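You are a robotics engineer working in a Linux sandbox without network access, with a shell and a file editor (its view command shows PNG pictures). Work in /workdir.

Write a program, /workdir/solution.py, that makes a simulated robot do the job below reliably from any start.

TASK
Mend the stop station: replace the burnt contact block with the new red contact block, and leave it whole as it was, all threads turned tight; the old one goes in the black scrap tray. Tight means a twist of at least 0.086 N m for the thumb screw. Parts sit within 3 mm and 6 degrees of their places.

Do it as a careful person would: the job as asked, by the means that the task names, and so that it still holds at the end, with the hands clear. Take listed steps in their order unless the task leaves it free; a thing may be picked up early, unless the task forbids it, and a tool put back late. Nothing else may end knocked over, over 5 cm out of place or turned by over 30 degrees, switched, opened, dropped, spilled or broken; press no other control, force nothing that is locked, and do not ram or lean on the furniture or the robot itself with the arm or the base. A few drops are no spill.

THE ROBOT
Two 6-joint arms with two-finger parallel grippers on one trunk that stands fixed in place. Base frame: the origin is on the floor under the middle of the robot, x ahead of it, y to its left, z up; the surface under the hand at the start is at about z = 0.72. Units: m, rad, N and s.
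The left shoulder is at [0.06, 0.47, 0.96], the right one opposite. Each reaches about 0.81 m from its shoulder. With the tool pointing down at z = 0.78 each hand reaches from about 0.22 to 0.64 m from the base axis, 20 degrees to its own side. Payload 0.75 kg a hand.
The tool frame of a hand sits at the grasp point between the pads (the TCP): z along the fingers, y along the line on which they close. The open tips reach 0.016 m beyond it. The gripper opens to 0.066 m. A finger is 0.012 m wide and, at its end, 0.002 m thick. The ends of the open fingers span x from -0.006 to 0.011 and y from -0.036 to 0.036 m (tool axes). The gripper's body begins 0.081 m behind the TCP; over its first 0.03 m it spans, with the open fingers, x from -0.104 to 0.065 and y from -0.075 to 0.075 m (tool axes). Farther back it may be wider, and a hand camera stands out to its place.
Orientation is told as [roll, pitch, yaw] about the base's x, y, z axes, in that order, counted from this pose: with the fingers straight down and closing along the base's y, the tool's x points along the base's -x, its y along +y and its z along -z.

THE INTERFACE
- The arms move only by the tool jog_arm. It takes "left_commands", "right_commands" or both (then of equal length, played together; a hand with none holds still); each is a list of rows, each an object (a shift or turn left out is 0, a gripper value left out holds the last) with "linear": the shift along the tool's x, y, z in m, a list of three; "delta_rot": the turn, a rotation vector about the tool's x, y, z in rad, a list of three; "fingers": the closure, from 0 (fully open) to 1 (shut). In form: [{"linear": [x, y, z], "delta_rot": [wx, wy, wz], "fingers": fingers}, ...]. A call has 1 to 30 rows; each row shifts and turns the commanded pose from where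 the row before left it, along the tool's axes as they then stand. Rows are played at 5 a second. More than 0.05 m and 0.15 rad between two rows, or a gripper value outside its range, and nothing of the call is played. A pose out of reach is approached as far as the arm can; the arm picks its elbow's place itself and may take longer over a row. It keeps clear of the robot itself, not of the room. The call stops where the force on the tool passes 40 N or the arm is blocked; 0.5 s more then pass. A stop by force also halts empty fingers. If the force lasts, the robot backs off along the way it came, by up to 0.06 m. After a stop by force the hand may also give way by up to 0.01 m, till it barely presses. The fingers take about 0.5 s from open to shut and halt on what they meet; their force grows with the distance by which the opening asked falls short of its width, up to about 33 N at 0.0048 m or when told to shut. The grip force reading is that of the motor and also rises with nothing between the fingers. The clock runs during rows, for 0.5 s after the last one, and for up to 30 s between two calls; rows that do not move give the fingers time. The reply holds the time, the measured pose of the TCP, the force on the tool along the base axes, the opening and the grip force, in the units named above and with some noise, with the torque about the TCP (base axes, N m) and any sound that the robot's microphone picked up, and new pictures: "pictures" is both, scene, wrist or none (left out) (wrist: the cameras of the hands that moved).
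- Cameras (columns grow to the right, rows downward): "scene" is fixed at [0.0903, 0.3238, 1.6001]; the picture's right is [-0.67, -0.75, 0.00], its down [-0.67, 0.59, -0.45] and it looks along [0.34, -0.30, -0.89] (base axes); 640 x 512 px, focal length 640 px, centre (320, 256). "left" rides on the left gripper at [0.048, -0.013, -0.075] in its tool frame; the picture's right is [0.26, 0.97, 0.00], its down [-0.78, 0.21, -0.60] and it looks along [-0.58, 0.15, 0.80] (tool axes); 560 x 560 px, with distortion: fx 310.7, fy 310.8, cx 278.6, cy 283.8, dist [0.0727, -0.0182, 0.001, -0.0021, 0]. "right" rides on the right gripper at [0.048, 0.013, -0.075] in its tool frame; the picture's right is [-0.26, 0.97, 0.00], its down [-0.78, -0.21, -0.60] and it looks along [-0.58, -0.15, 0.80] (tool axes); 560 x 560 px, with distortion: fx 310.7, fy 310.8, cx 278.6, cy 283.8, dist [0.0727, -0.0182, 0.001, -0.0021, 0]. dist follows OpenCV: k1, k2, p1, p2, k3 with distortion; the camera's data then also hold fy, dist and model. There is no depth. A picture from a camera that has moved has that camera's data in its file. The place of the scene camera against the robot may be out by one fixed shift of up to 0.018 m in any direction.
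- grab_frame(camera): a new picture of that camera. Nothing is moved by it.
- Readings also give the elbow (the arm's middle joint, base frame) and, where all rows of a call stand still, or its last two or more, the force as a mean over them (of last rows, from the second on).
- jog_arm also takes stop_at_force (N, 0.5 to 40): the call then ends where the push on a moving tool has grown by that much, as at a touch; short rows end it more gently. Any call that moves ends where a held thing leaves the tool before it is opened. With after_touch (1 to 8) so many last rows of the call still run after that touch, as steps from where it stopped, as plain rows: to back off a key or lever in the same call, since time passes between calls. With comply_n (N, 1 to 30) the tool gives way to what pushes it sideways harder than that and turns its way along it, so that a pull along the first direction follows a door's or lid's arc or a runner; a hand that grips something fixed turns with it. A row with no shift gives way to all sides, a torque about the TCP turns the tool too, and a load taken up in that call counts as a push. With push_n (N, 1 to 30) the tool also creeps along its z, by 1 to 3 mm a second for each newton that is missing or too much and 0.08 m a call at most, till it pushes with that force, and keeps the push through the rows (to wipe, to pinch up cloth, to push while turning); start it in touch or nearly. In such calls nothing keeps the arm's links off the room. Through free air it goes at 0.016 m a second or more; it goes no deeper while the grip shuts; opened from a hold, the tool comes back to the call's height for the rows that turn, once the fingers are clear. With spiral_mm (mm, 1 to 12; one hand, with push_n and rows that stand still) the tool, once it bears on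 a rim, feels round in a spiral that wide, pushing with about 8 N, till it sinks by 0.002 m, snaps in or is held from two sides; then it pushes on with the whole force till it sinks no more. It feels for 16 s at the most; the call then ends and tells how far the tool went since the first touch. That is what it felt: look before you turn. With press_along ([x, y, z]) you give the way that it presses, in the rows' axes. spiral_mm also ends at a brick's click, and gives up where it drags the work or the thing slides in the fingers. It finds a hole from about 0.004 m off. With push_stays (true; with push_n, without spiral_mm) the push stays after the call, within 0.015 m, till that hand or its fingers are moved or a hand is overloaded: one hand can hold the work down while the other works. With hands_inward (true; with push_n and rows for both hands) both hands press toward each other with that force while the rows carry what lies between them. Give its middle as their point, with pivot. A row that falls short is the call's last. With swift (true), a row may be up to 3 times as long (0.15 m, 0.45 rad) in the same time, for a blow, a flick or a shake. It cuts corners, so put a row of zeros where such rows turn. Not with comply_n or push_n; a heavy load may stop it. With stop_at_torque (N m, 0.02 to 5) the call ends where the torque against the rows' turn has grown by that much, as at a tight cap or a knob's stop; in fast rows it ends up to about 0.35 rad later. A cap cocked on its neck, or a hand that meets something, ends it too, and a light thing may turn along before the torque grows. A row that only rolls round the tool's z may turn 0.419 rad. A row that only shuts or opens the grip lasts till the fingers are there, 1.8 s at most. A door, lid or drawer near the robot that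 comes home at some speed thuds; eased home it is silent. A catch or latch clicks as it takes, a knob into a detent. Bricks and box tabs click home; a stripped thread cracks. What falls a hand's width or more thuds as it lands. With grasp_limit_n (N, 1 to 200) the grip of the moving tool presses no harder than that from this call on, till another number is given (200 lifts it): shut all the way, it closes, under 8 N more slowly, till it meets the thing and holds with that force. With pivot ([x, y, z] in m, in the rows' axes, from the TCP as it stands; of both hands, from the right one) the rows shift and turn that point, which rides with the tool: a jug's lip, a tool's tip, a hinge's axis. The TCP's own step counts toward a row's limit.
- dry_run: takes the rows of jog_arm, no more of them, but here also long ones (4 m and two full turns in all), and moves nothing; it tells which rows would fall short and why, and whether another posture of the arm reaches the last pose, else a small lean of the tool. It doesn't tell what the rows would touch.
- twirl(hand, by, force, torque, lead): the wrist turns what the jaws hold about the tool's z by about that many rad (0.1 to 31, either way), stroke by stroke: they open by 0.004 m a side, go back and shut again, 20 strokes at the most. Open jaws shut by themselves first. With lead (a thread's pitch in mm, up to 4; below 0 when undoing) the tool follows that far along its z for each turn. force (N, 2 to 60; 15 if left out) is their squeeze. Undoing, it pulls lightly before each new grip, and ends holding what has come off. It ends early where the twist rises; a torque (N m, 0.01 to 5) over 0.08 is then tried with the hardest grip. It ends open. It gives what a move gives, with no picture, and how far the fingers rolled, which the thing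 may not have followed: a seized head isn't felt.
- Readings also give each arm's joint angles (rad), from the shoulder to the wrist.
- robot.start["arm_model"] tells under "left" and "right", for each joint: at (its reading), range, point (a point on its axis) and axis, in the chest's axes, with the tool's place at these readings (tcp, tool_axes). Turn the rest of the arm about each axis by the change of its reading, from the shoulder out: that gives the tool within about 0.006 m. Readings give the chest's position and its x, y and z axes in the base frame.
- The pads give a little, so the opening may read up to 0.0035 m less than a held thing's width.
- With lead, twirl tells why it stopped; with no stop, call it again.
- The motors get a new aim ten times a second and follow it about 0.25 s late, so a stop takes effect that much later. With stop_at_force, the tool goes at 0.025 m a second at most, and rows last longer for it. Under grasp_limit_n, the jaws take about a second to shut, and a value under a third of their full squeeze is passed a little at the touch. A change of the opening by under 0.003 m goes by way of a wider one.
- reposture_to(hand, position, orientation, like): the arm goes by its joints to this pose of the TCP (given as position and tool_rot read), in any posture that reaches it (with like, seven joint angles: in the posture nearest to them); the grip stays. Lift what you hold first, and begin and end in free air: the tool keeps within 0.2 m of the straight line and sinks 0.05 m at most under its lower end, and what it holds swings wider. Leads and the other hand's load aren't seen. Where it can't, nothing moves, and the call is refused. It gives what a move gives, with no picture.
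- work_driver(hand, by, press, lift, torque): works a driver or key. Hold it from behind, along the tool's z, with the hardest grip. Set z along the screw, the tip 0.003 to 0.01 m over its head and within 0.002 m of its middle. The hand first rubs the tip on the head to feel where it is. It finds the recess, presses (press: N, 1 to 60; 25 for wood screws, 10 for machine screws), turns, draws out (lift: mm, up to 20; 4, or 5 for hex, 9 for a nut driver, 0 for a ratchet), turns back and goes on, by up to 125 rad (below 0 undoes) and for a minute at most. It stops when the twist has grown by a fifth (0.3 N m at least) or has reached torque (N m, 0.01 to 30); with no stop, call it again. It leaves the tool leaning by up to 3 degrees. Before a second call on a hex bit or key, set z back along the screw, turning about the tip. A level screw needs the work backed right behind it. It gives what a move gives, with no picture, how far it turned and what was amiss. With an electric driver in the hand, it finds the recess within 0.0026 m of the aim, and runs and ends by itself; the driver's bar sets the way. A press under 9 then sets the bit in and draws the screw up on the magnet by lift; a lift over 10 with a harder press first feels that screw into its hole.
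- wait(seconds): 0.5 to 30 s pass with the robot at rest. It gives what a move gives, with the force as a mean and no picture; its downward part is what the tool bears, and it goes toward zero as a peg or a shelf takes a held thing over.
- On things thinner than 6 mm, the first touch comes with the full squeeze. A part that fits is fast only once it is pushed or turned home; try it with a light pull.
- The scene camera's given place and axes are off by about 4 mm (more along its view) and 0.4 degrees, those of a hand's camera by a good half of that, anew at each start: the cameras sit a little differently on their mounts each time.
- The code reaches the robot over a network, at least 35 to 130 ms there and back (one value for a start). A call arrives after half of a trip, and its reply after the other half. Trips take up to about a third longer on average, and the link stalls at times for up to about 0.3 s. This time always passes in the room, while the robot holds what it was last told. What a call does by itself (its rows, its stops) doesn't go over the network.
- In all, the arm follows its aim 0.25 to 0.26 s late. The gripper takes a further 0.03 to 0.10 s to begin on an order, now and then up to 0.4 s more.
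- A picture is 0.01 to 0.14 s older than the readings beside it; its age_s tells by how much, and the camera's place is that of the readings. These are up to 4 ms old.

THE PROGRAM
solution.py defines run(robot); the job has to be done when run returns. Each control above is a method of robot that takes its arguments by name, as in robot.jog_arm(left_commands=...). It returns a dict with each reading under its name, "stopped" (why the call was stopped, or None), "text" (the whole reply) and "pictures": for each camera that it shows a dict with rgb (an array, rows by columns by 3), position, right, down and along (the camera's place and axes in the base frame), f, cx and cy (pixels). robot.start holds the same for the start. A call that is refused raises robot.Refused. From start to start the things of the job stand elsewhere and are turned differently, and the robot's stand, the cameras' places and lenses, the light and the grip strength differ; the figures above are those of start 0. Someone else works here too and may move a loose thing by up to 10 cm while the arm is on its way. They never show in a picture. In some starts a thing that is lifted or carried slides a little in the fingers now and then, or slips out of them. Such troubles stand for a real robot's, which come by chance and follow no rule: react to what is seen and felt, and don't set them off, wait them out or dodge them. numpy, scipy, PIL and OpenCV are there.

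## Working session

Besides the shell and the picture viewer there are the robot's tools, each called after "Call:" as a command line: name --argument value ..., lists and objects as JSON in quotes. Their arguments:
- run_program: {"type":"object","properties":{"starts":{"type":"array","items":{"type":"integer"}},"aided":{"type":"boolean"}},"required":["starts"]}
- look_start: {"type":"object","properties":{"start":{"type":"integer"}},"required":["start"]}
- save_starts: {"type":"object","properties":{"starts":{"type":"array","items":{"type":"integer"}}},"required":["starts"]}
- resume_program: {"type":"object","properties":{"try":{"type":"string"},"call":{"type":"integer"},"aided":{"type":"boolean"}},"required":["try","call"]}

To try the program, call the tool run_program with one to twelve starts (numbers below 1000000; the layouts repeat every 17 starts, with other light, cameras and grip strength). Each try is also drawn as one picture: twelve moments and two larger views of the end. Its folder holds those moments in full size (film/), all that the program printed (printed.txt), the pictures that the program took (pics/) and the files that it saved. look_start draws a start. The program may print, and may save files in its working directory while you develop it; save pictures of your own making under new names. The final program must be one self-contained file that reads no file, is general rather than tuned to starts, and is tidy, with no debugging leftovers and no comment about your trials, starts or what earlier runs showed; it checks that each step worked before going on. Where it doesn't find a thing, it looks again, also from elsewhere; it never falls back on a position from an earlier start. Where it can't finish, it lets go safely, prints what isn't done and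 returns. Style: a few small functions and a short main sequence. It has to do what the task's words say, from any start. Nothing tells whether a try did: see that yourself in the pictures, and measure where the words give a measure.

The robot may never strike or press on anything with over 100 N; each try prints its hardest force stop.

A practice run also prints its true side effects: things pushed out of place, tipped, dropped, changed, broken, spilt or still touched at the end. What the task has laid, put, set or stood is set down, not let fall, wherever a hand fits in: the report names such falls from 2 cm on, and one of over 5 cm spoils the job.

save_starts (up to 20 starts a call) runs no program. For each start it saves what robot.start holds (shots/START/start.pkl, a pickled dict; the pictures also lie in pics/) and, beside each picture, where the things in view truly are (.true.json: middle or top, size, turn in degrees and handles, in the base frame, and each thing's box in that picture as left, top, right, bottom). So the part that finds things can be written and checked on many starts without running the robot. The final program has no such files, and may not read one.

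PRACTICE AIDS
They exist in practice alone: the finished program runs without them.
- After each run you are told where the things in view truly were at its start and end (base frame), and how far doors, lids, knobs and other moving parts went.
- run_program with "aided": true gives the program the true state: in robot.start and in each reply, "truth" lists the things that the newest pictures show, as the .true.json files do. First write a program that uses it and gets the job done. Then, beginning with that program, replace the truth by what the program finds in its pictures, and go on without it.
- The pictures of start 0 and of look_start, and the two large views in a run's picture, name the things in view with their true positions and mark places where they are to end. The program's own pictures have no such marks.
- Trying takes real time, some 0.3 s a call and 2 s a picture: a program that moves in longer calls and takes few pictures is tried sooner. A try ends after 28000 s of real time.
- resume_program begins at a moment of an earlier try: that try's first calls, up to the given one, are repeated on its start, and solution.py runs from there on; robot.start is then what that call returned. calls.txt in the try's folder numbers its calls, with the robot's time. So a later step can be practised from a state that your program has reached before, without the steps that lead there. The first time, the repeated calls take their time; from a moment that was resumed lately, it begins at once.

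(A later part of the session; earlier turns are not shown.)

```bash
cd /workdir && cat mk.sh && cat dev/a_geom.py && cat dev/b_vis.py
```

```text
cat dev/a_geom.py dev/b_vis.py dev/c_arm.py dev/dbg.py "$@" > solution.py
import cv2
import numpy as np
from scipy.ndimage import gaussian_filter1d, map_coordinates
from scipy.spatial.transform import Rotation

MM, DEG = 1e-3, np.pi / 180
TABLE = 0.72
DOWN = np.diag([-1.0, 1.0, -1.0])


class Trouble(Exception):
    """A step that could not be done."""


# ---------------------------------------------------------------- geometry

def rot(v):
    return Rotation.from_rotvec(v).as_matrix()


def rotvec(R):
    return Rotation.from_matrix(R).as_rotvec()


def pose(R=np.eye(3), p=(0, 0, 0)):
    T = np.eye(4)
    T[:3, :3], T[:3, 3] = R, p
    return T


def inv(T):
    return pose(T[:3, :3].T, -T[:3, :3].T @ T[:3, 3])


def apply(T, points):
    return np.asarray(points) @ T[:3, :3].T + T[:3, 3]


def nudged(T, x):
    """T shifted by x[:3] and turned about its own origin by x[3:], both in the outer axes."""
    return pose(rot(x[3:]) @ T[:3, :3], T[:3, 3] + x[:3])


def difference(A, B):
    """The nudge that takes B to A."""
    return np.r_[A[:3, 3] - B[:3, 3], rotvec(A[:3, :3] @ B[:3, :3].T)]


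def raised(T, dz):
    return pose(T[:3, :3], T[:3, 3] + [0, 0, dz])


def on_table(x, y, yaw):
    return pose(rot([0, 0, yaw]), [x, y, TABLE])


def yaw_of(T):
    return np.arctan2(-T[0, 1], T[1, 1])


def wrap(angle, period=2 * np.pi):
    return (angle + period / 2) % period - period / 2


def upright(p, yaw):
    """The tool at p, fingers straight down."""
    return pose(rot([0, 0, yaw]) @ DOWN, p)


def lathe(x, y, profile, n=32):
    """Points of an upright round body; all in mm, the profile as (radius, height) pairs."""
    a = np.arange(n) * 2 * np.pi / n
    return MM * np.vstack([np.c_[x + r * np.cos(a), y + r * np.sin(a), np.full(n, z)] for r, z in profile])


def box(half_x, half_y, z0, z1, x=0, y=0, bevel=0):
    """Corners of a box with bevelled edges; all in mm."""
    signs = np.array([[a, b, c] for a in (-1, 1) for b in (-1, 1) for c in (-1, 1)])
    halves = np.array([half_x, half_y, (z1 - z0) / 2]) - (bevel * (1 - np.eye(3)) if bevel else np.zeros((1, 3)))
    return MM * ((halves[:, None] * signs).reshape(-1, 3) + [x, y, (z0 + z1) / 2])


# ---------------------------------------------------------------- shapes of the things
# A shape is a list of convex parts (colour, points); a part without a colour only hides others.

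SCREWS = [(x, y) for x in (-95, 95) for y in (-26, 26)]
BUTTON = [(12.2, 66.3), (12.2, 73.65), (11.3, 75.2)]
MUSHROOM = [(13.2, 66.6), (18.7, 73.7), (18.7, 81.4), (17.7, 82.4), (10.2, 86.2)]
LID = ([('yellow', box(104.9, 35.9, 23.65, 57)), ('red', lathe(-50, 0, MUSHROOM)),
        ('green', lathe(0, 0, BUTTON)), ('blue', lathe(50, 0, BUTTON))]
       + [(None, lathe(x, y, [(8, 57), (8, 73)], 12)) for x, y in SCREWS])
PLATE = ([('white', box(81.85, 28.95, 34.4, 37.8))] + [('shade', lathe(x, 0, [(9, 37.8), (9, 40.1)])) for x in (-50, 0, 50)]
         + [(None, box(2.5, 13, 37.8, 48.5, x)) for x in (-25, 25)])


def block(colour, x=0, foot=0):
    return ([(colour, box(6.9, 16.9, foot, foot + 28, x, bevel=1.2)), ('white', box(4.05, 4.05, foot + 28, foot + 30, x))]
            + [('yellow', lathe(x, y, [(3.03, foot + 28.2)], 16)) for y in (-11.5, 11.5)])


def seat(colour, x):
    return [(colour, box(9.2, 19.8, 4.5, 11.2, x))]


RED_SEATS = (-67, -33)
BASE = (block('blue', 50, 4) + seat('blue', 50) + block('green', 2, 4) + seat('green', 2)
        + [('white', lathe(x, y, [(6.2, 22.1)], 20)) for x, y in SCREWS]
        + [('shade', lathe(x, y, [(3, 21.3)], 16)) for x, y in SCREWS]
        + [(None, lathe(x, y, [(3, 4), (3, 42)], 8)) for x, y in ((25, -23), (-25, 23))])


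def finger_edges(gap):
    """Short pieces of the fingertips' outline, in the tool frame."""
    pieces, t = [], np.linspace(0.15, 0.9, 8)[:, None]
    for s in (-1, 1):
        front, back, outer = np.array([[7.9, 0, 16.4], [-1.55, -0.2 * s, 16], [7.63, 2.5 * s, 16.4]])
        for a, b in ((front, back), (back, back + [-8.5, 2.2 * s, -25]), (outer + [5.2, 10.3 * s, -25], outer)):
            pieces.append(np.stack([a + t * (b - a), a + (t + 0.01 * s) * (b - a)], 1) * MM + [0, s * gap / 2, 0])
    return np.concatenate(pieces)


def finger_bodies(gap):
    """Convex bodies that cover the fingers, in the tool frame."""
    blade = [[9, -0.5, 17], [-3, -0.5, 17], [9, 3, 17], [-26, 3, -55], [22, 30, -50], [26, 4, -45], [-15, 30, -55]]
    root = [[24, 3, -25], [24, 32, -30], [-30, 3, -60], [-30, 40, -60], [30, 3, -62], [30, 40, -62]]
    return [(np.array(b) * MM + [0, gap / 2, 0]) * [1, s, 1] for s in (-1, 1) for b in (blade, root)]


# ---------------------------------------------------------------- seeing

COLOURS = {
    'dark': lambda r, g, b: 110 - np.maximum(np.maximum(r, g), b),
    'yellow': lambda r, g, b: np.minimum(r - b, 1.5 * (g - b)),
    'red': lambda r, g, b: r - 1.4 * g,
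    'green': lambda r, g, b: np.minimum(g - r, 1.5 * (g - b)),
    'blue': lambda r, g, b: b - r,
    'white': lambda r, g, b: np.minimum(np.minimum(r, g), b),
    'shade': lambda r, g, b: 255 - np.minimum(np.minimum(r, g), b),
}


class View:
    """A picture with its camera, which sits at `mount` on a `carrier` (a hand, or the camera itself)."""

    def __init__(self, picture):
        self.rgb = picture['rgb'].astype(np.float32)
        axes = np.column_stack([picture['right'], picture['down'], picture['along']])
        self.carrier, self.mount = pose(Rotation.from_matrix(axes).as_matrix(), picture['position']), np.eye(4)
        self.focal = np.array([picture['f'], picture.get('fy', picture['f'])])
        self.centre = np.array([picture['cx'], picture['cy']])
        self.dist = np.array(picture.get('dist', np.zeros(5)), float)
        self.fingers, self.layers = [], {}

    @property
    def camera(self):
        return self.carrier @ self.mount

    def layer(self, colour):
        if colour not in self.layers:
            self.layers[colour] = np.maximum(COLOURS[colour](*np.moveaxis(self.rgb, 2, 0)), 0)
        return self.layers[colour]

    def pixels(self, points):
        """Where points in the camera's frame show."""
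        x, y = points[..., 0] / points[..., 2], points[..., 1] / points[..., 2]
        k1, k2, p1, p2, k3 = self.dist
        r = np.minimum(x * x + y * y, 3)
        g = 1 + r * (k1 + r * (k2 + r * k3))
        bent = [x * g + 2 * p1 * x * y + p2 * (r + 2 * x * x), y * g + 2 * p2 * x * y + p1 * (r + 2 * y * y)]
        return np.stack(bent, -1) * self.focal + self.centre

    def project(self, points):
        return self.pixels(apply(inv(self.camera), points))

    def at_height(self, pixels, z):
        """The points at height z that show at these pixels."""
        K = np.array([[self.focal[0], 0, self.centre[0]], [0, self.focal[1], self.centre[1]], [0, 0, 1]])
        flat = cv2.undistortPoints(np.array(pixels, float).reshape(-1, 1, 2), K, self.dist)[:, 0]
        rays, eye = np.c_[flat, np.ones(len(flat))] @ self.camera[:3, :3].T, self.camera[:3, 3]
        return eye + rays * ((z - eye[2]) / rays[:, 2:])

    def edges(self, colour, pixels, normals, reach):
        """The steps out of this colour near the pixels, along the normals, and which are clear."""
        t = np.arange(-reach - 3, reach + 3.01, 0.5)
        line = pixels[:, None] + t[:, None] * normals[:, None]
        side = (normals[:, ::-1] * [1, -1])[:, None]
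        profile = sum(map_coordinates(self.layer(colour), (line + k * side).T[::-1], order=1, mode='nearest').T
                      for k in (-1, 0, 1)) / 3
        fall = -2 * gaussian_filter1d(profile, 1.6, axis=1, order=1, mode='nearest')
        i, k = np.arange(len(pixels)), 6 + (fall * np.exp(-0.5 * (t / reach) ** 2))[:, 6:-6].argmax(1)
        for _ in range(2):
            k = k - 1 + np.argmax([fall[i, k - 1], fall[i, k], fall[i, k + 1]], 0)
        a, b, c = fall[i, k - 1], fall[i, k], fall[i, k + 1]
        offset = t[k] + 0.25 * np.clip((a - c) / np.minimum(a - 2 * b + c, -1e-6), -2, 2)
        return pixels + offset[:, None] * normals, b > 6


def hull(points):
    """Indices and flat coordinates of the outline of points in a camera's frame."""
    flat = points[:, :2] / np.maximum(points[:, 2:], 0.004)
    order = cv2.convexHull(flat.astype(np.float32), returnPoints=False)[:, 0]
    return order, flat[order]


def within(polygon, points, margin):
    side = np.roll(polygon, -1, 0) - polygon
    out = side[:, ::-1] * [1, -1] / (np.linalg.norm(side, axis=1)[:, None] + 1e-12)
    return (np.einsum('ijk,jk->ij', points[:, None] - polygon, out) < margin).all(1)


def normals_of(view, pieces):
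    pixels = view.pixels(pieces)
    along = pixels[:, 1] - pixels[:, 0]
    return pixels[:, 0], along[:, ::-1] * [1, -1] / np.linalg.norm(along, axis=1)[:, None]


def outline(view, shape, to_camera):
    """For each coloured part, the points of its outline that show: (colour, points, pixels, normals)."""
    hulls, tops = [hull(apply(to_camera, points)) for _, points in shape], [points[:, 2].max() for _, points in shape]
    fingers = [hull(apply(inv(view.mount), body))[1] for body in view.fingers]
    for k, (colour, points) in enumerate(shape):
        if colour is None:
            continue
        order, flat = hulls[k]
        count = np.clip(np.linalg.norm(np.roll(flat, -1, 0) - flat, axis=1) * view.focal[0] / 4, 1, 90).astype(int)
        a, b = points[np.repeat(order, count)], points[np.repeat(np.roll(order, -1), count)]
        t = np.concatenate([(np.arange(n) + 0.5) / n for n in count])[:, None]
        pieces = np.stack([a + t * (b - a), a + (t + 0.01) * (b - a)], 1)
        local = apply(to_camera, pieces)
        pixels, normals = normals_of(view, local)
        flat = local[:, 0, :2] / local[:, 0, 2:]
        shows = (local[:, 0, 2] > 0.02) & (pixels > 6).all(1) & (pixels < np.array(view.rgb.shape[1::-1]) - 7).all(1)
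        for cover in fingers:
            shows &= ~within(cover, flat, 3 / view.focal[0])
        for j, (other, _) in enumerate(shape):
            under = shows & ((pieces[:, 0, 2] < tops[j] - MM) | (other == colour))
            if j != k and under.any():
                shows[under] = ~within(hulls[j][1], flat[under], 3 / view.focal[0])
        if shows.any():
            yield colour, pieces[shows, 0], pixels[shows], normals[shows]


def robust_step(misses, x, spread, scale):
    """One Gauss-Newton step on pixel misses that ignores outliers; x is held to 0 by `spread`."""
    r, free = misses(x), np.flatnonzero(spread)
    J = np.array([(misses(x + 1e-6 * np.eye(len(x))[i]) - r) / 1e-6 for i in free]).T
    weight, prior = 0.25 / (scale ** 2 + r ** 2), 1 / spread[free] ** 2
    x = x.copy()
    x[free] -= np.linalg.solve(J.T @ (J * weight[:, None]) + np.diag(prior), J.T @ (weight * r) + prior * x[free])
    return x


def fit(view, shape, place, thing_spread, carrier_spread, reach=16):
    """Fits a shape's outline to the picture by moving the thing and the camera's carrier within their spreads.

    Returns the thing's pose, the carrier's nudge, and the share of the outline that matches.
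    """
    x, spread, share = np.zeros(12), np.r_[thing_spread, carrier_spread], 0

    def to_camera(x):
        return inv(nudged(view.carrier, x[6:]) @ view.mount) @ nudged(place, x[:6])

    while reach > 1.9:
        found = [(points, normals, *view.edges(colour, pixels, normals, round(reach)))
                 for colour, points, pixels, normals in outline(view, shape, to_camera(x))]
        if sum(part[3].sum() for part in found) < 12:
            return place, np.zeros(6), 0
        points, normals, targets, clear = map(np.concatenate, zip(*found))

        def misses(x):
            return ((view.pixels(apply(to_camera(x), points)) - targets) * normals).sum(1)[clear]

        for _ in range(3):
            x = robust_step(misses, x, spread, max(0.5, reach / 4))
        share, reach = (abs(misses(x)) < 1).sum() / len(points), reach * 0.75
    return nudged(place, x[:6]), x[6:], share


def true_mount(view, gap):
    """The camera's place on the hand, from where the fingertips show, and the share of them that matches."""
    pieces, x = finger_edges(gap), np.zeros(3)
    for reach in (14, 12, 9, 6, 4, 3):
        pixels, normals = normals_of(view, apply(inv(view.mount), pieces - x))
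        targets, clear = view.edges('dark', pixels, -normals, reach)

        def misses(x):
            return ((view.pixels(apply(inv(view.mount), pieces[:, 0] - x)) - targets) * normals).sum(1)[clear]

        for _ in range(3):
            x = robust_step(misses, x, np.full(3, 4 * MM), reach / 6)
    return pose(p=x) @ view.mount, (abs(misses(x)) < 0.7).sum() / len(pieces)



def search(view, shape, place, radius, turns, cell=2 * MM):
    """Where, within `radius` of a place and at which of the turns, the shape's top faces stand out best."""
    parts = [(colour, points) for colour, points in shape if colour and np.ptp(points[:, 0]) > 3.5 * cell]
    n = int((radius + max(np.linalg.norm(points[:, :2], axis=1).max() for _, points in parts)) / cell) + 5
    grid = np.dstack(np.meshgrid(*[np.arange(-n, n + 1) * cell] * 2))
    maps = {}
    for colour, points in parts:
        top = points[:, 2].max()
        if (colour, top) not in maps:
            local = apply(inv(view.camera) @ place, np.dstack([grid, np.full(grid.shape[:2], top)]))
            pixels = np.where(local[..., 2:] > 0.02, view.pixels(local), -9).astype(np.float32)
            maps[colour, top] = cv2.remap(view.layer(colour), pixels, None, cv2.INTER_LINEAR, borderMode=cv2.BORDER_REPLICATE)
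    best, far = (-np.inf, place), 9.0 * (np.linalg.norm(grid, axis=2) > radius)
    for turn in turns:
        score, R = 0, rot([0, 0, turn])
        for colour, points in parts:
            flat = (points @ R.T)[:, :2] / cell
            middle = np.round(flat.mean(0)).astype(int)
            k = int(abs(flat - middle).max()) + 4
            inside = np.zeros((2 * k + 1, 2 * k + 1), np.uint8)
            cv2.fillConvexPoly(inside, cv2.convexHull(np.round((flat - middle + k) * 16).astype(np.int32)), 1, shift=4)
            ring = cv2.dilate(inside, np.ones((5, 5), np.uint8)) - inside
            contrast = cv2.filter2D(maps[colour, points[:, 2].max()], -1, inside / inside.sum() - ring / ring.sum())
            score = score + np.tanh(np.roll(contrast, -middle[::-1], (0, 1)) / 50) / len(parts)
        i = np.unravel_index((score - far).argmax(), far.shape)
        if score[i] > best[0]:
            best = score[i], place @ pose(R, [*grid[i], 0])
    return best[1], best[0]
```

```bash
cd /workdir && cat dev/c_arm.py && cat dev/dbg.py && cat dev/e14.py && ls dev runs
```

```text
# ---------------------------------------------------------------- moving

JOINTS = [0, 1, 3, 4, 5, 6]
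STICK = np.array([2.5, 10, 6, 3, 3.5, 3]) * 1e-3     # by how much a joint's aim must lead before it moves
OPEN = 0.066


class Hand:
    """One arm. Its poses are true ones: the readings plus the error that its camera has shown."""

    def __init__(self, robot, side):
        self.robot, self.side = robot, side
        model, chest = robot.start['arm_model'][side], np.array(robot.start['chest position'])
        self.zero, self.limits = np.array(model['at'])[JOINTS], np.array(model['range'])[JOINTS]
        self.points, self.axes = np.array(model['point'])[JOINTS] + chest, np.array(model['axis'])[JOINTS]
        self.axes /= np.linalg.norm(self.axes, axis=1)[:, None]
        self.home = pose(Rotation.from_matrix(np.array(model['tool_axes']).T).as_matrix(), model['tcp'] + chest)
        self.shoulder = self.points[1]
        self.error, self.lead = np.zeros(6), np.zeros(6)
        self.doubt = np.r_[0, 0, 4 * MM, 3 * DEG, 3 * DEG, 4 * DEG]
        self.note(robot.start)
        self.mount = inv(self.read) @ View(robot.start['pictures'][side]).camera

    def note(self, reply):
        """Takes in the readings of a reply."""
        self.reply = reply
        turn = Rotation.from_euler('xyz', reply[self.side + '_tool_rot']).as_matrix()
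        self.read = pose(turn @ DOWN, reply[self.side + '_position'])
        self.joints = self.solve(self.read, np.array(reply[self.side + '_joint angles'])[JOINTS])
        self.gap, self.force = reply[self.side + '_finger_gap'], np.array(reply[self.side + '_ft_force'])
        return reply

    @property
    def pose(self):
        return nudged(self.read, self.error)

    def forward(self, joints):
        """The read pose at these joint angles, and its Jacobian."""
        T, axes, points = np.eye(4), [], []
        for R, axis, point in zip(rot(self.axes * (joints - self.zero)[:, None]), self.axes, self.points):
            axes.append(T[:3, :3] @ axis)
            points.append(apply(T, point))
            T = T @ pose(R, point - R @ point)
        T = T @ self.home
        return T, np.vstack([np.cross(axes, T[:3, 3] - points).T, np.transpose(axes)])

    def solve(self, read, joints):
        for _ in range(40):
            T, J = self.forward(joints)
            miss = difference(read, T)
            if abs(miss).max() < 1e-6:
                break
            step = np.linalg.solve(J.T @ J + 1e-5 * np.eye(6), J.T @ miss)
            joints = joints + step / max(1, abs(step).max() / 0.4)
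        return joints

    def joints_for(self, target):
        """Joint angles for a true pose; None where it is out of reach."""
        read = nudged(target, -self.error)
        out = read[:3, 3] - self.shoulder
        swing = np.arctan2(out[1], out[0]) * self.axes[0, 2]
        roll = wrap(swing - yaw_of(read) * self.axes[0, 2]) * np.sign(self.axes[0, 2] * self.axes[5, 2]) * -1
        joints = self.solve(read, np.array([swing, 0.5, 1.4, 0, 1.2, roll]))
        margin = np.array([0.05, 0.025, 0.33, 0.05, 0.05, 0.05])
        fits = (joints > self.limits[:, 0] + margin).all() and (joints < self.limits[:, 1] - margin).all()
        return joints if fits and abs(difference(read, self.forward(joints)[0])).max() < 1e-4 else None

    def jog(self, rows, **options):
        return self.note(self.robot.jog_arm(**{self.side + '_commands': rows}, **options))

    def play(self, path, **options):
        """Plays a list of aims, the first of which is the present one."""
        steps = [inv(a) @ b for a, b in zip(path, path[1:])]
        rows = [{'linear': T[:3, 3].tolist(), 'delta_rot': rotvec(T[:3, :3]).tolist()} for T in steps]
        while len(rows) > 30:
            self.jog(rows[:30])
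            rows = rows[30:]
        return self.jog(rows, **options)

    def move(self, target, step=0.03, **options):
        """Goes straight to a true pose, leading each joint by as much as its friction holds it back."""
        goal = self.joints_for(target)
        if goal is None:
            raise Trouble(f'the {self.side} hand cannot reach {target[:3, 3].round(3)}')
        aim = goal + STICK * np.clip((goal - self.joints) / 1.5e-3, -1, 1)
        first, last = self.forward(self.joints + self.lead)[0], self.forward(aim)[0]
        turn = (aim[0] - self.joints[0]) * self.axes[0, 2] + (aim[5] - self.joints[5]) * self.axes[5, 2]
        turn += wrap(yaw_of(last) - yaw_of(first) - turn)
        rest = difference(last, nudged(first, np.r_[0, 0, 0, 0, 0, turn]))
        n = int(max(np.linalg.norm(rest[:3]) / step, (abs(turn) + np.linalg.norm(rest[3:])) / 0.13)) + 1
        self.play([nudged(nudged(first, np.r_[0, 0, 0, 0, 0, turn * t]), rest * t) for t in np.linspace(0, 1, n + 1)], **options)
        self.lead = np.clip(aim - self.joints, -STICK, STICK)
        if self.reply['stopped'] and 'stop_at_force' not in options:
            raise Trouble(f'the {self.side} hand was stopped: {self.reply["stopped"]}')

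    def settle(self, target, slack=0.7 * MM, tries=6, step=0.03):
        """Moves to a true pose and corrects until the readings agree with it."""
        for _ in range(tries):
            self.move(target, step)
            miss = difference(target, self.pose)
            if np.linalg.norm(miss[:3]) < slack and np.linalg.norm(miss[3:]) < slack / 0.07:
                break

    def relax(self):
        """Takes the lead off the joints, so that they do not creep on."""
        self.play([self.forward(self.joints + self.lead)[0], self.forward(self.joints)[0]])
        self.lead = np.zeros(6)

    def roll_rows(self, angle, rate=0.41):
        n = int(abs(angle) / rate) + 1
        return [{'delta_rot': [0, 0, angle / n]} for _ in range(n)]

    def fingers(self, gap, **options):
        self.jog([{'fingers': float(np.clip(1 - gap / OPEN, 0, 1))}], **options)

    def view(self):
        """A new picture from the hand."""
        view = View(self.jog([{'linear': [0, 0, 0]}], pictures='wrist')['pictures'][self.side])
        view.carrier, view.mount, view.fingers = self.pose, self.mount, finger_bodies(self.gap)
        return view


import pickle
np.set_printoptions(precision=4, suppress=True, linewidth=220)
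LOG=[]
_note=Hand.note
def _n(self,reply):
    r=_note(self,reply)
    LOG.append(dict(side=self.side,error=self.error.copy(),mount=getattr(self,'mount',None),reply=reply))
    return r
Hand.note=_n
def dump(): pickle.dump(LOG,open('log.pkl','wb'))
def things(r,name): return [t for t in r['truth'] if t['name']==name]
def true_place(r,name):
    t=things(r,name)[0]; c=t.get('centre',t.get('top')); return on_table(c[0],c[1],t['yaw']*DEG)
def extra(r): return [l for l in r['text'].split('\n') if not l.startswith(('left_','right_','chest','t:')) and 'joints allow' not in l]
def show(h,tag,ref=None):
    d=h.pose if ref is None else inv(ref)@h.pose
    print(tag,'t',h.reply['t'],'p',np.round(d[:3,3]*1e3,1),'tilt',np.round(np.degrees(d[:2,2]),1),'yaw %.1f'%np.degrees(yaw_of(d)),'F',h.force,'Tz',h.reply[h.side+'_wrist_torque'][2],'gap %.1f'%(h.gap*1e3),h.reply['stopped'] or '',extra(h.reply) or '')
def truth(r,names=('station','contact','thumb')):
    for t in r.get('truth',[]):
        if any(n in t['name'] for n in names): print('     ',t['name'],t.get('centre'),t.get('yaw'),'tilt',t.get('tilt'))
def look(h,shape,place,sxy=5*MM,syaw=1*DEG,reach=16):
    v=h.view(); T,x,share=fit(v,shape,place,np.r_[sxy,sxy,0,0,0,syaw],h.doubt,reach)
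    if share>.5:
        h.error=difference(nudged(h.pose,x),h.read); h.doubt=np.r_[0,0,1*MM,.5*DEG,.5*DEG,.5*DEG]
    print('   look share %.2f'%share,'moved',np.round((T[:2,3]-place[:2,3])*1e3,1),'%.2f'%np.degrees(yaw_of(T)-yaw_of(place)),'err',np.round(h.error[2]*1e3,1),np.round(np.degrees(h.error[3:]),2))
    return T if share>.5 else place
def calib(h):
    v=View(h.robot.start['pictures'][h.side]); v.mount=h.mount; m,s=true_mount(v,OPEN); print('mount',h.side,np.round((m[:3,3]-h.mount[:3,3])*1e3,1),s); h.mount=m
def roll_yaw(h,p,q6):
    out=p-h.shoulder; az=np.arctan2(out[1],out[0])
    return az+q6*np.sign(h.axes[5,2])+h.error[5]
def undo(h,S,x,y,n=9):
    at=lambda z: upright(apply(S,np.array([x,y,z])*MM),a0)
    a0=roll_yaw(h,apply(S,[x*MM,y*MM,0]),-2.6*np.sign(h.axes[5,2]))
    h.move(at(110)); h.fingers(0.025)
    h.settle(at(95),1.5*MM); S=look(h,LID,S)
    for k in range(n):
        z=79+min(5,.66*k)
        if k==0 or np.linalg.norm(difference(at(z),h.pose)[:3])>1.2*MM: h.settle(at(z),step=.007); h.relax()
        h.jog([{'fingers':1}]+h.roll_rows(-5.2)+[{'linear':[0,0,0]}]*2+[{'fingers':1-.025/OPEN}]+h.roll_rows(5.2),grasp_limit_n=15)
        if k%3==0: S=look(h,LID,S)
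    h.move(at(115))
    return S
def resume(robot,run):
    """Hands with the calibration of an earlier try."""
    old=pickle.load(open(f'/workdir/runs/{run}/log.pkl','rb')); now=robot.start; first=old[0]['reply']
    robot.start=first; H=[Hand(robot,'left'),Hand(robot,'right')]
    for h in H:
        l=[l for l in old if l['side']==h.side and l['reply']['t']<=now['t']+.01][-1]
        if l['mount'] is not None: h.mount=l['mount']; h.error=l['error']
        else: calib(h)
        if h.error.any(): h.doubt=np.r_[0,0,1*MM,.5*DEG,.5*DEG,.5*DEG]
        h.note(now)
    return H
def leaning(h,p,lean):
    out=p-h.shoulder; az=np.arctan2(out[1],out[0])
    return pose(rot([0,0,az])@rot([0,-lean,0])@DOWN,p)
def tip_at(T,tip=(7.5,0,16.4)): return T@pose(p=-np.array(tip)*MM)
def dry(h,target):
    T=inv(h.forward(h.joints+h.lead)[0])@nudged(target,-h.error)
    r=h.robot.dry_run(**{h.side+'_commands':[{'linear':T[:3,3].tolist(),'delta_rot':rotvec(T[:3,:3]).tolist()}]}); print('dry',r['text'][:400])
def held(h,shape,grip,reach=16):
    v=h.view(); T,x,share=fit(v,shape,h.pose@grip,np.r_[[2*MM]*3,[3*DEG]*3],np.zeros(6),reach); g=inv(h.pose)@T
    d=difference(g,grip); print('   held share %.2f'%share,np.round(d[:3]*1e3,2),np.round(np.degrees(d[3:]),2))
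    return g
def run(robot):
  try:
    L,R=resume(robot,'018_start0'); truth(robot.start,['red contact','base'])
    S=on_table(.3575,.175,-112*DEG); A=np.pi/2
    SH=BASE+block('red',-33,4)+seat('red',-33)+seat('red',-67)+block('red',-67,4)
    down=(L.pose[:3,:3].T@[0,0,-1]).tolist()
    L.jog([{'linear':[0,0,0]}]*6,push_n=5,press_along=down,pictures='wrist'); show(L,'pressed',S); truth(L.reply,['red contact','base'])
    L.relax(); L.fingers(.023); L.move(raised(L.pose,.04),step=.007); L.fingers(OPEN)
    at=lambda T,x,y,z,a=A: upright(apply(T,np.array([x,y,z])*MM),yaw_of(T)+a)
    L.settle(at(S,0,3,90),2*MM); S=look(L,SH,S); truth(L.reply,['red contact','base'])
    P=raised(on_table(.252,.171,-114*DEG),-34.4*MM)
    L.settle(at(P,0,3,95),2*MM); P=look(L,PLATE,P); L.settle(at(P,0,3,70)); P=look(L,PLATE,P); L.settle(at(P,0,3,56),step=.005); L.relax(); G=inv(L.pose)@P
    L.jog([{'fingers':1}],grasp_limit_n=15); L.move(at(P,0,3,140)); G=held(L,PLATE,G)
    tgt=lambda z,y=0: S@pose(p=[0,y*MM,z*MM])@inv(G)
    off=lambda: np.round(difference(inv(S)@L.pose@G,np.eye(4))*[1e3,1e3,1e3,57.3,57.3,57.3],1)
    def both(shape,SH):
        nonlocal S,G
        v=L.view(); T,x,s2=fit(v,shape,L.pose@G,np.r_[[2*MM]*3,[3*DEG]*3],np.zeros(6),10); G=inv(L.pose)@T
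        v.fingers.append(apply(G,shape[0][1]))
        T,x,s=fit(v,SH,S,np.r_[3*MM,3*MM,0,0,0,DEG],L.doubt,10); print('   both %.2f %.2f'%(s,s2),np.round(difference(T,S)[[0,1,5]]*[1e3,1e3,57.3],1))
        if s>.5: S=T; L.error=difference(nudged(L.pose,x),L.read)
    L.settle(tgt(50,10),2*MM); both(PLATE,SH); L.settle(tgt(30),1.5*MM); both(PLATE,SH); L.settle(tgt(13)); both(PLATE,SH); print(off())
    for z in (9,6,3,0,-1):
        L.move(tgt(z),step=.002); print(z,off(),L.force,extra(L.reply))
    both(PLATE,SH); print(off()); L.relax(); L.fingers(OPEN); L.settle(at(S,0,3,90),2*MM); S2=look(L,PLATE,S); truth(L.reply,['plate','base'])
    D=raised(on_table(.309,.444,-91*DEG),-23.65*MM)
    L.move(at(S,0,3,150)); L.move(at(D,-3,0,170,np.pi)); L.fingers(.045); L.settle(at(D,-3,0,120,np.pi),2*MM); D=look(L,LID,D); L.settle(at(D,-3,0,95,np.pi)); D=look(L,LID,D)
    L.settle(at(D,-3,0,75,np.pi),step=.005); L.relax(); G=inv(L.pose)@D; L.jog([{'fingers':1}],grasp_limit_n=200); G=held(L,LID,G); L.move(at(D,-3,0,160,np.pi)); G=held(L,LID,G); truth(L.reply,['lid'])
    SH2=SH[:-4]+PLATE
    L.settle(tgt(60,60),2*MM); both(LID,SH2); L.settle(tgt(45,35),2*MM); both(LID,SH2); L.settle(tgt(35),1*MM); both(LID,SH2); L.settle(tgt(16)); print(off()); truth(L.reply,['lid','base'])
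    for z in (12,9,6,3,0,-1):
        L.move(tgt(z),step=.002); print(z,off(),L.force,extra(L.reply))
    L.view(); L.relax(); L.fingers(.045); L.move(at(S,-3,0,150,np.pi)); S=look(L,LID,S); truth(L.reply,['lid','base','thumb'])
  finally: dump()
dev:
a_geom.py
b_vis.py
c_arm.py
crop.py
dbg.py
e1.py
e10.py
e11.py
e12.py
e13.py
e14.py
e2.py
e3.py
e4.py
e5.py
e6.py
e7.py
e8.py
e9.py
geo.py
kin0.py
lib0.py
mont.py
vis0.py

runs:
002_start1
003_start0
004_start8
005_start1
005_start8
006_start0
007_start0
008_start0
009_start0
010_start0
011_start0
012_start0
013_start0
014_start0
015_start0
016_start0
017_start0
018_start0
```

```bash
cd /workdir && sh mk.sh dev/e14.py && python -c "import ast;ast.parse(open('solution.py').read())"
```

```text
(no output)
```

Call:
resume_program --try "018_start0" --call 444 --aided true

```text
start 0: the program ran to its end; ended at 819 s after 107 calls; force stops 0; side effects: none; picture: runs/019_start0/film.png
truly, at the start (base frame, m): stop station base middle [0.372, 0.187, 0.741], turned -113.0 degrees; stop station lid middle [0.368, 0.179, 0.764], turned -113.0 degrees; red contact block middle [0.361, -0.006, 0.735], turned -170.0 degrees; red button head middle [0.387, 0.225, 0.789], turned -113.0 degrees; green button head middle [0.368, 0.179, 0.784], turned -113.0 degrees; blue button head middle [0.349, 0.133, 0.784], turned -113.0 degrees; thumb screw middle [0.381, 0.277, 0.762], turned -113.0 degrees; thumb screw middle [0.429, 0.257, 0.762], turned -113.0 degrees; thumb screw middle [0.308, 0.101, 0.762], turned -113.0 degrees; thumb screw middle [0.356, 0.081, 0.762], turned -113.0 degrees; black scrap tray top [0.459, -0.04, 0.724], turned -104.0 degrees; screw stand middle [0.42, 0.345,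 0.744], turned -90.0 degrees; circuit board middle [0.58, 0.28, 0.729], turned -86.0 degrees; small white cup middle [0.58, 0.5, 0.759], turned -90.0 degrees; battery pack middle [0.62, 0.4, 0.731], turned -80.0 degrees; hex key middle [0.655, 0.24, 0.722], turned -85.0 degrees
truly, at the end (base frame, m): stop station base middle [0.361, 0.183, 0.741], turned -113.0 degrees; stop station lid middle [0.357, 0.175, 0.764], turned -113.0 degrees; red button head middle [0.377, 0.221, 0.789], turned -113.0 degrees; green button head middle [0.357, 0.175, 0.784], turned -113.0 degrees; blue button head middle [0.338, 0.129, 0.784], turned -113.0 degrees; thumb screw middle [0.371, 0.272, 0.767], turned 38.0 degrees; thumb screw middle [0.418, 0.252, 0.767], turned 43.0 degrees; thumb screw middle [0.296, 0.097, 0.767], turned 36.0 degrees; thumb screw middle [0.344, 0.077, 0.767], turned 36.0 degrees; burnt contact block middle [0.457, -0.039, 0.739], turned -141.0 degrees; black scrap tray top [0.46, -0.041, 0.724], turned -104.0 degrees; screw stand middle [0.42, 0.345, 0.744], turned -90.0 degrees; test button middle [0.592, 0.11, 0.772], slid to -0.0 (shut 0.0, open 0.004); circuit board middle [0.58, 0.28, 0.729], turned -86.0 degrees; flash button middle [0.592, 0.06, 0.772], slid to -0.0 (shut 0.0, open 0.004); black scrap tray middle [0.46, -0.041, 0.732], turned -104.0 degrees
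truly, parts that move: test button slides from 0 (shut) to 4 (open) mm: -0 at the start, -0 to -0 on the way, -0 at the end; flash button slides from 0 (shut) to 4 (open) mm: -0 at the start, -0 to -0 on the way, -0 at the end
z -0.07 gap 13.0  ['heard: snap']
      stop station base [0.361, 0.183, 0.741] -113.0 tilt 0
      red contact block [0.384, 0.237, 0.739] -113.0 tilt 1
      red contact block [0.371, 0.205, 0.739] -113.0 tilt 0
   look share 0.90 moved [-0.6 -0.1] -0.32 err -1.0 [ 1.9  -0.6  -0.13]
      stop station base [0.361, 0.183, 0.741] -113.0 tilt 0
      red contact block [0.384, 0.237, 0.739] -113.0 tilt 0
      red contact block [0.371, 0.205, 0.739] -113.0 tilt 0
   look share 0.97 moved [-0.1  0.1] 0.02 err -1.1 [ 1.31 -1.33 -0.12]
   look share 0.87 moved [ 0.2 -0.2] 0.04 err -1.1 [ 1.15 -1.55 -0.13]
   held share 0.96 [0.19 0.58 4.6 ] [-0.05  0.78 -0.75]
   both 0.98 0.95 [ 0.  -0.4 -0.1]
   both 0.93 1.00 [0.8 0.6 0.1]
   both 1.00 1.00 [ 0.1 -0.1  0.1]
[-0.1 -0.3 12.3 -0.1 -0.1  0. ]
9 [-0.1  3.5 11.8  0.7  0.1 -0.4] [-1.6  1.1  2.7] []
6 [ 0.8  2.   7.9  0.3 -0.2  0. ] [ 0.7 -1.3  4. ] []
3 [ 0.5  1.   6.4  0.2 -0.1  0. ] [-3.3  4.  12.2] []
0 [ 0.1  0.7 -0.1  0.1 -0.   0.3] [ 0.8 -0.1 15.3] []
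-1 [ 0.1  0.7 -0.2  0.1 -0.   0.3] [-2.7  2.9 15.6] []
   both 0.00 1.00 [0. 0. 0.]
[-0.1  0.4 -0.  -0.3  0.2  0.3]
   look share 1.00 moved [ 0.3 -0.7] 0.09 err -0.8 [ 1.61 -1.29 -0.17]
      stop station base [0.361, 0.183, 0.741] -113.0 tilt 0
      white shield plate [0.358, 0.174, 0.761] -112.0 tilt 0
   look share 0.94 moved [-0.2  0.8] 0.68 err -0.7 [ 1.88  0.12 -0.37]
   look share 0.94 moved [-0.1  0.7] 0.03 err -0.9 [ 1.6   0.56 -0.38]
   held share 0.94 [-0.53  0.23  0.11] [ 0.11 -0.08 -0.08]
   held share 0.93 [0.01 0.02 0.08] [ 0.    0.03 -0.  ]
      stop station lid [0.306, 0.448, 0.825] -90.0 tilt 1
   both 0.93 0.92 [-2.9  1.2 -1. ]
   both 0.00 0.94 [0. 0. 0.]
   both 0.00 0.95 [0. 0. 0.]
[ 0.3 -0.2 15.3 -0.  -0.  -0.2]
      stop station base [0.361, 0.183, 0.741] -113.0 tilt 0
      stop station lid [0.356, 0.175, 0.78] -114.0 tilt 1
12 [ 1.   1.4 13.6  0.4 -0.1 -0. ] [ 1.1 -0.2  0.6] []
9 [ 0.8  0.3  9.   0.1 -0.1  0.1] [ 0.4 -0.7  1.5] []
6 [ 0.8  1.   6.8  0.2 -0.1  0.2] [ 0.6 -0.2  0.7] []
3 [ 0.1  0.9  3.1  0.2 -0.1  0.2] [ 2.3 -2.3  1.9] []
0 [ 0.1  1.4  0.2  0.4 -0.   0.2] [ 2.1 -2.5  2.8] []
-1 [ 0.1  1.  -0.1  0.2 -0.   0.2] [-5.4  6.7  0.7] []
   look share 0.94 moved [ 0.5 -0.3] 0.24 err -0.3 [ 2.37 -0.79 -0.17]
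      stop station base [0.361, 0.183, 0.741] -113.0 tilt 0
      stop station lid [0.357, 0.175, 0.764] -113.0 tilt 0
      thumb screw [0.371, 0.272, 0.767] 38.0 tilt 0
      thumb screw [0.418, 0.252, 0.767] 43.0 tilt 0
```

View /workdir/runs/019_start0/film.png

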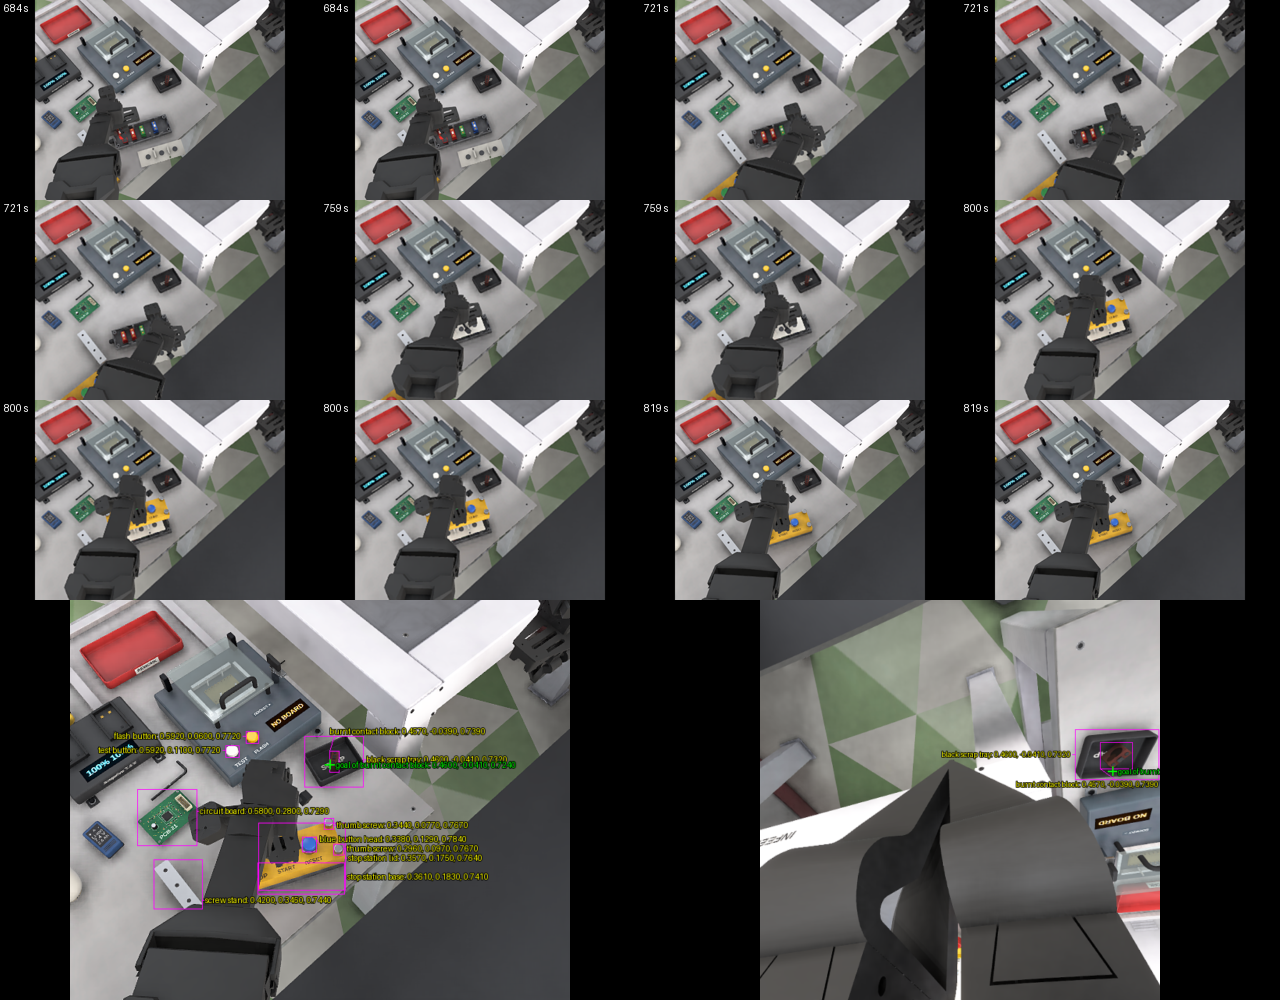

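```bash
cd /workdir && tail -5 runs/019_start0/calls.txt | cut -c1-200; cat runs/019_start0/printed.txt | tail -12; ls runs/019_start0/pics | tail
```

```text
547 815.2 s jog_arm
548 816.0 s jog_arm
549 817.0 s jog_arm
550 818.1 s jog_arm
551 818.9 s jog_arm
      stop station lid [0.356, 0.175, 0.78] -114.0 tilt 1
12 [ 1.   1.4 13.6  0.4 -0.1 -0. ] [ 1.1 -0.2  0.6] []
9 [ 0.8  0.3  9.   0.1 -0.1  0.1] [ 0.4 -0.7  1.5] []
6 [ 0.8  1.   6.8  0.2 -0.1  0.2] [ 0.6 -0.2  0.7] []
3 [ 0.1  0.9  3.1  0.2 -0.1  0.2] [ 2.3 -2.3  1.9] []
0 [ 0.1  1.4  0.2  0.4 -0.   0.2] [ 2.1 -2.5  2.8] []
-1 [ 0.1  1.  -0.1  0.2 -0.   0.2] [-5.4  6.7  0.7] []
   look share 0.94 moved [ 0.5 -0.3] 0.24 err -0.3 [ 2.37 -0.79 -0.17]
      stop station base [0.361, 0.183, 0.741] -113.0 tilt 0
      stop station lid [0.357, 0.175, 0.764] -113.0 tilt 0
      thumb screw [0.371, 0.272, 0.767] 38.0 tilt 0
      thumb screw [0.418, 0.252, 0.767] 43.0 tilt 0
579_left.json
579_left.png
585_left.json
585_left.png
589_left.json
589_left.png
602_left.json
602_left.png
606_left.json
606_left.png
```

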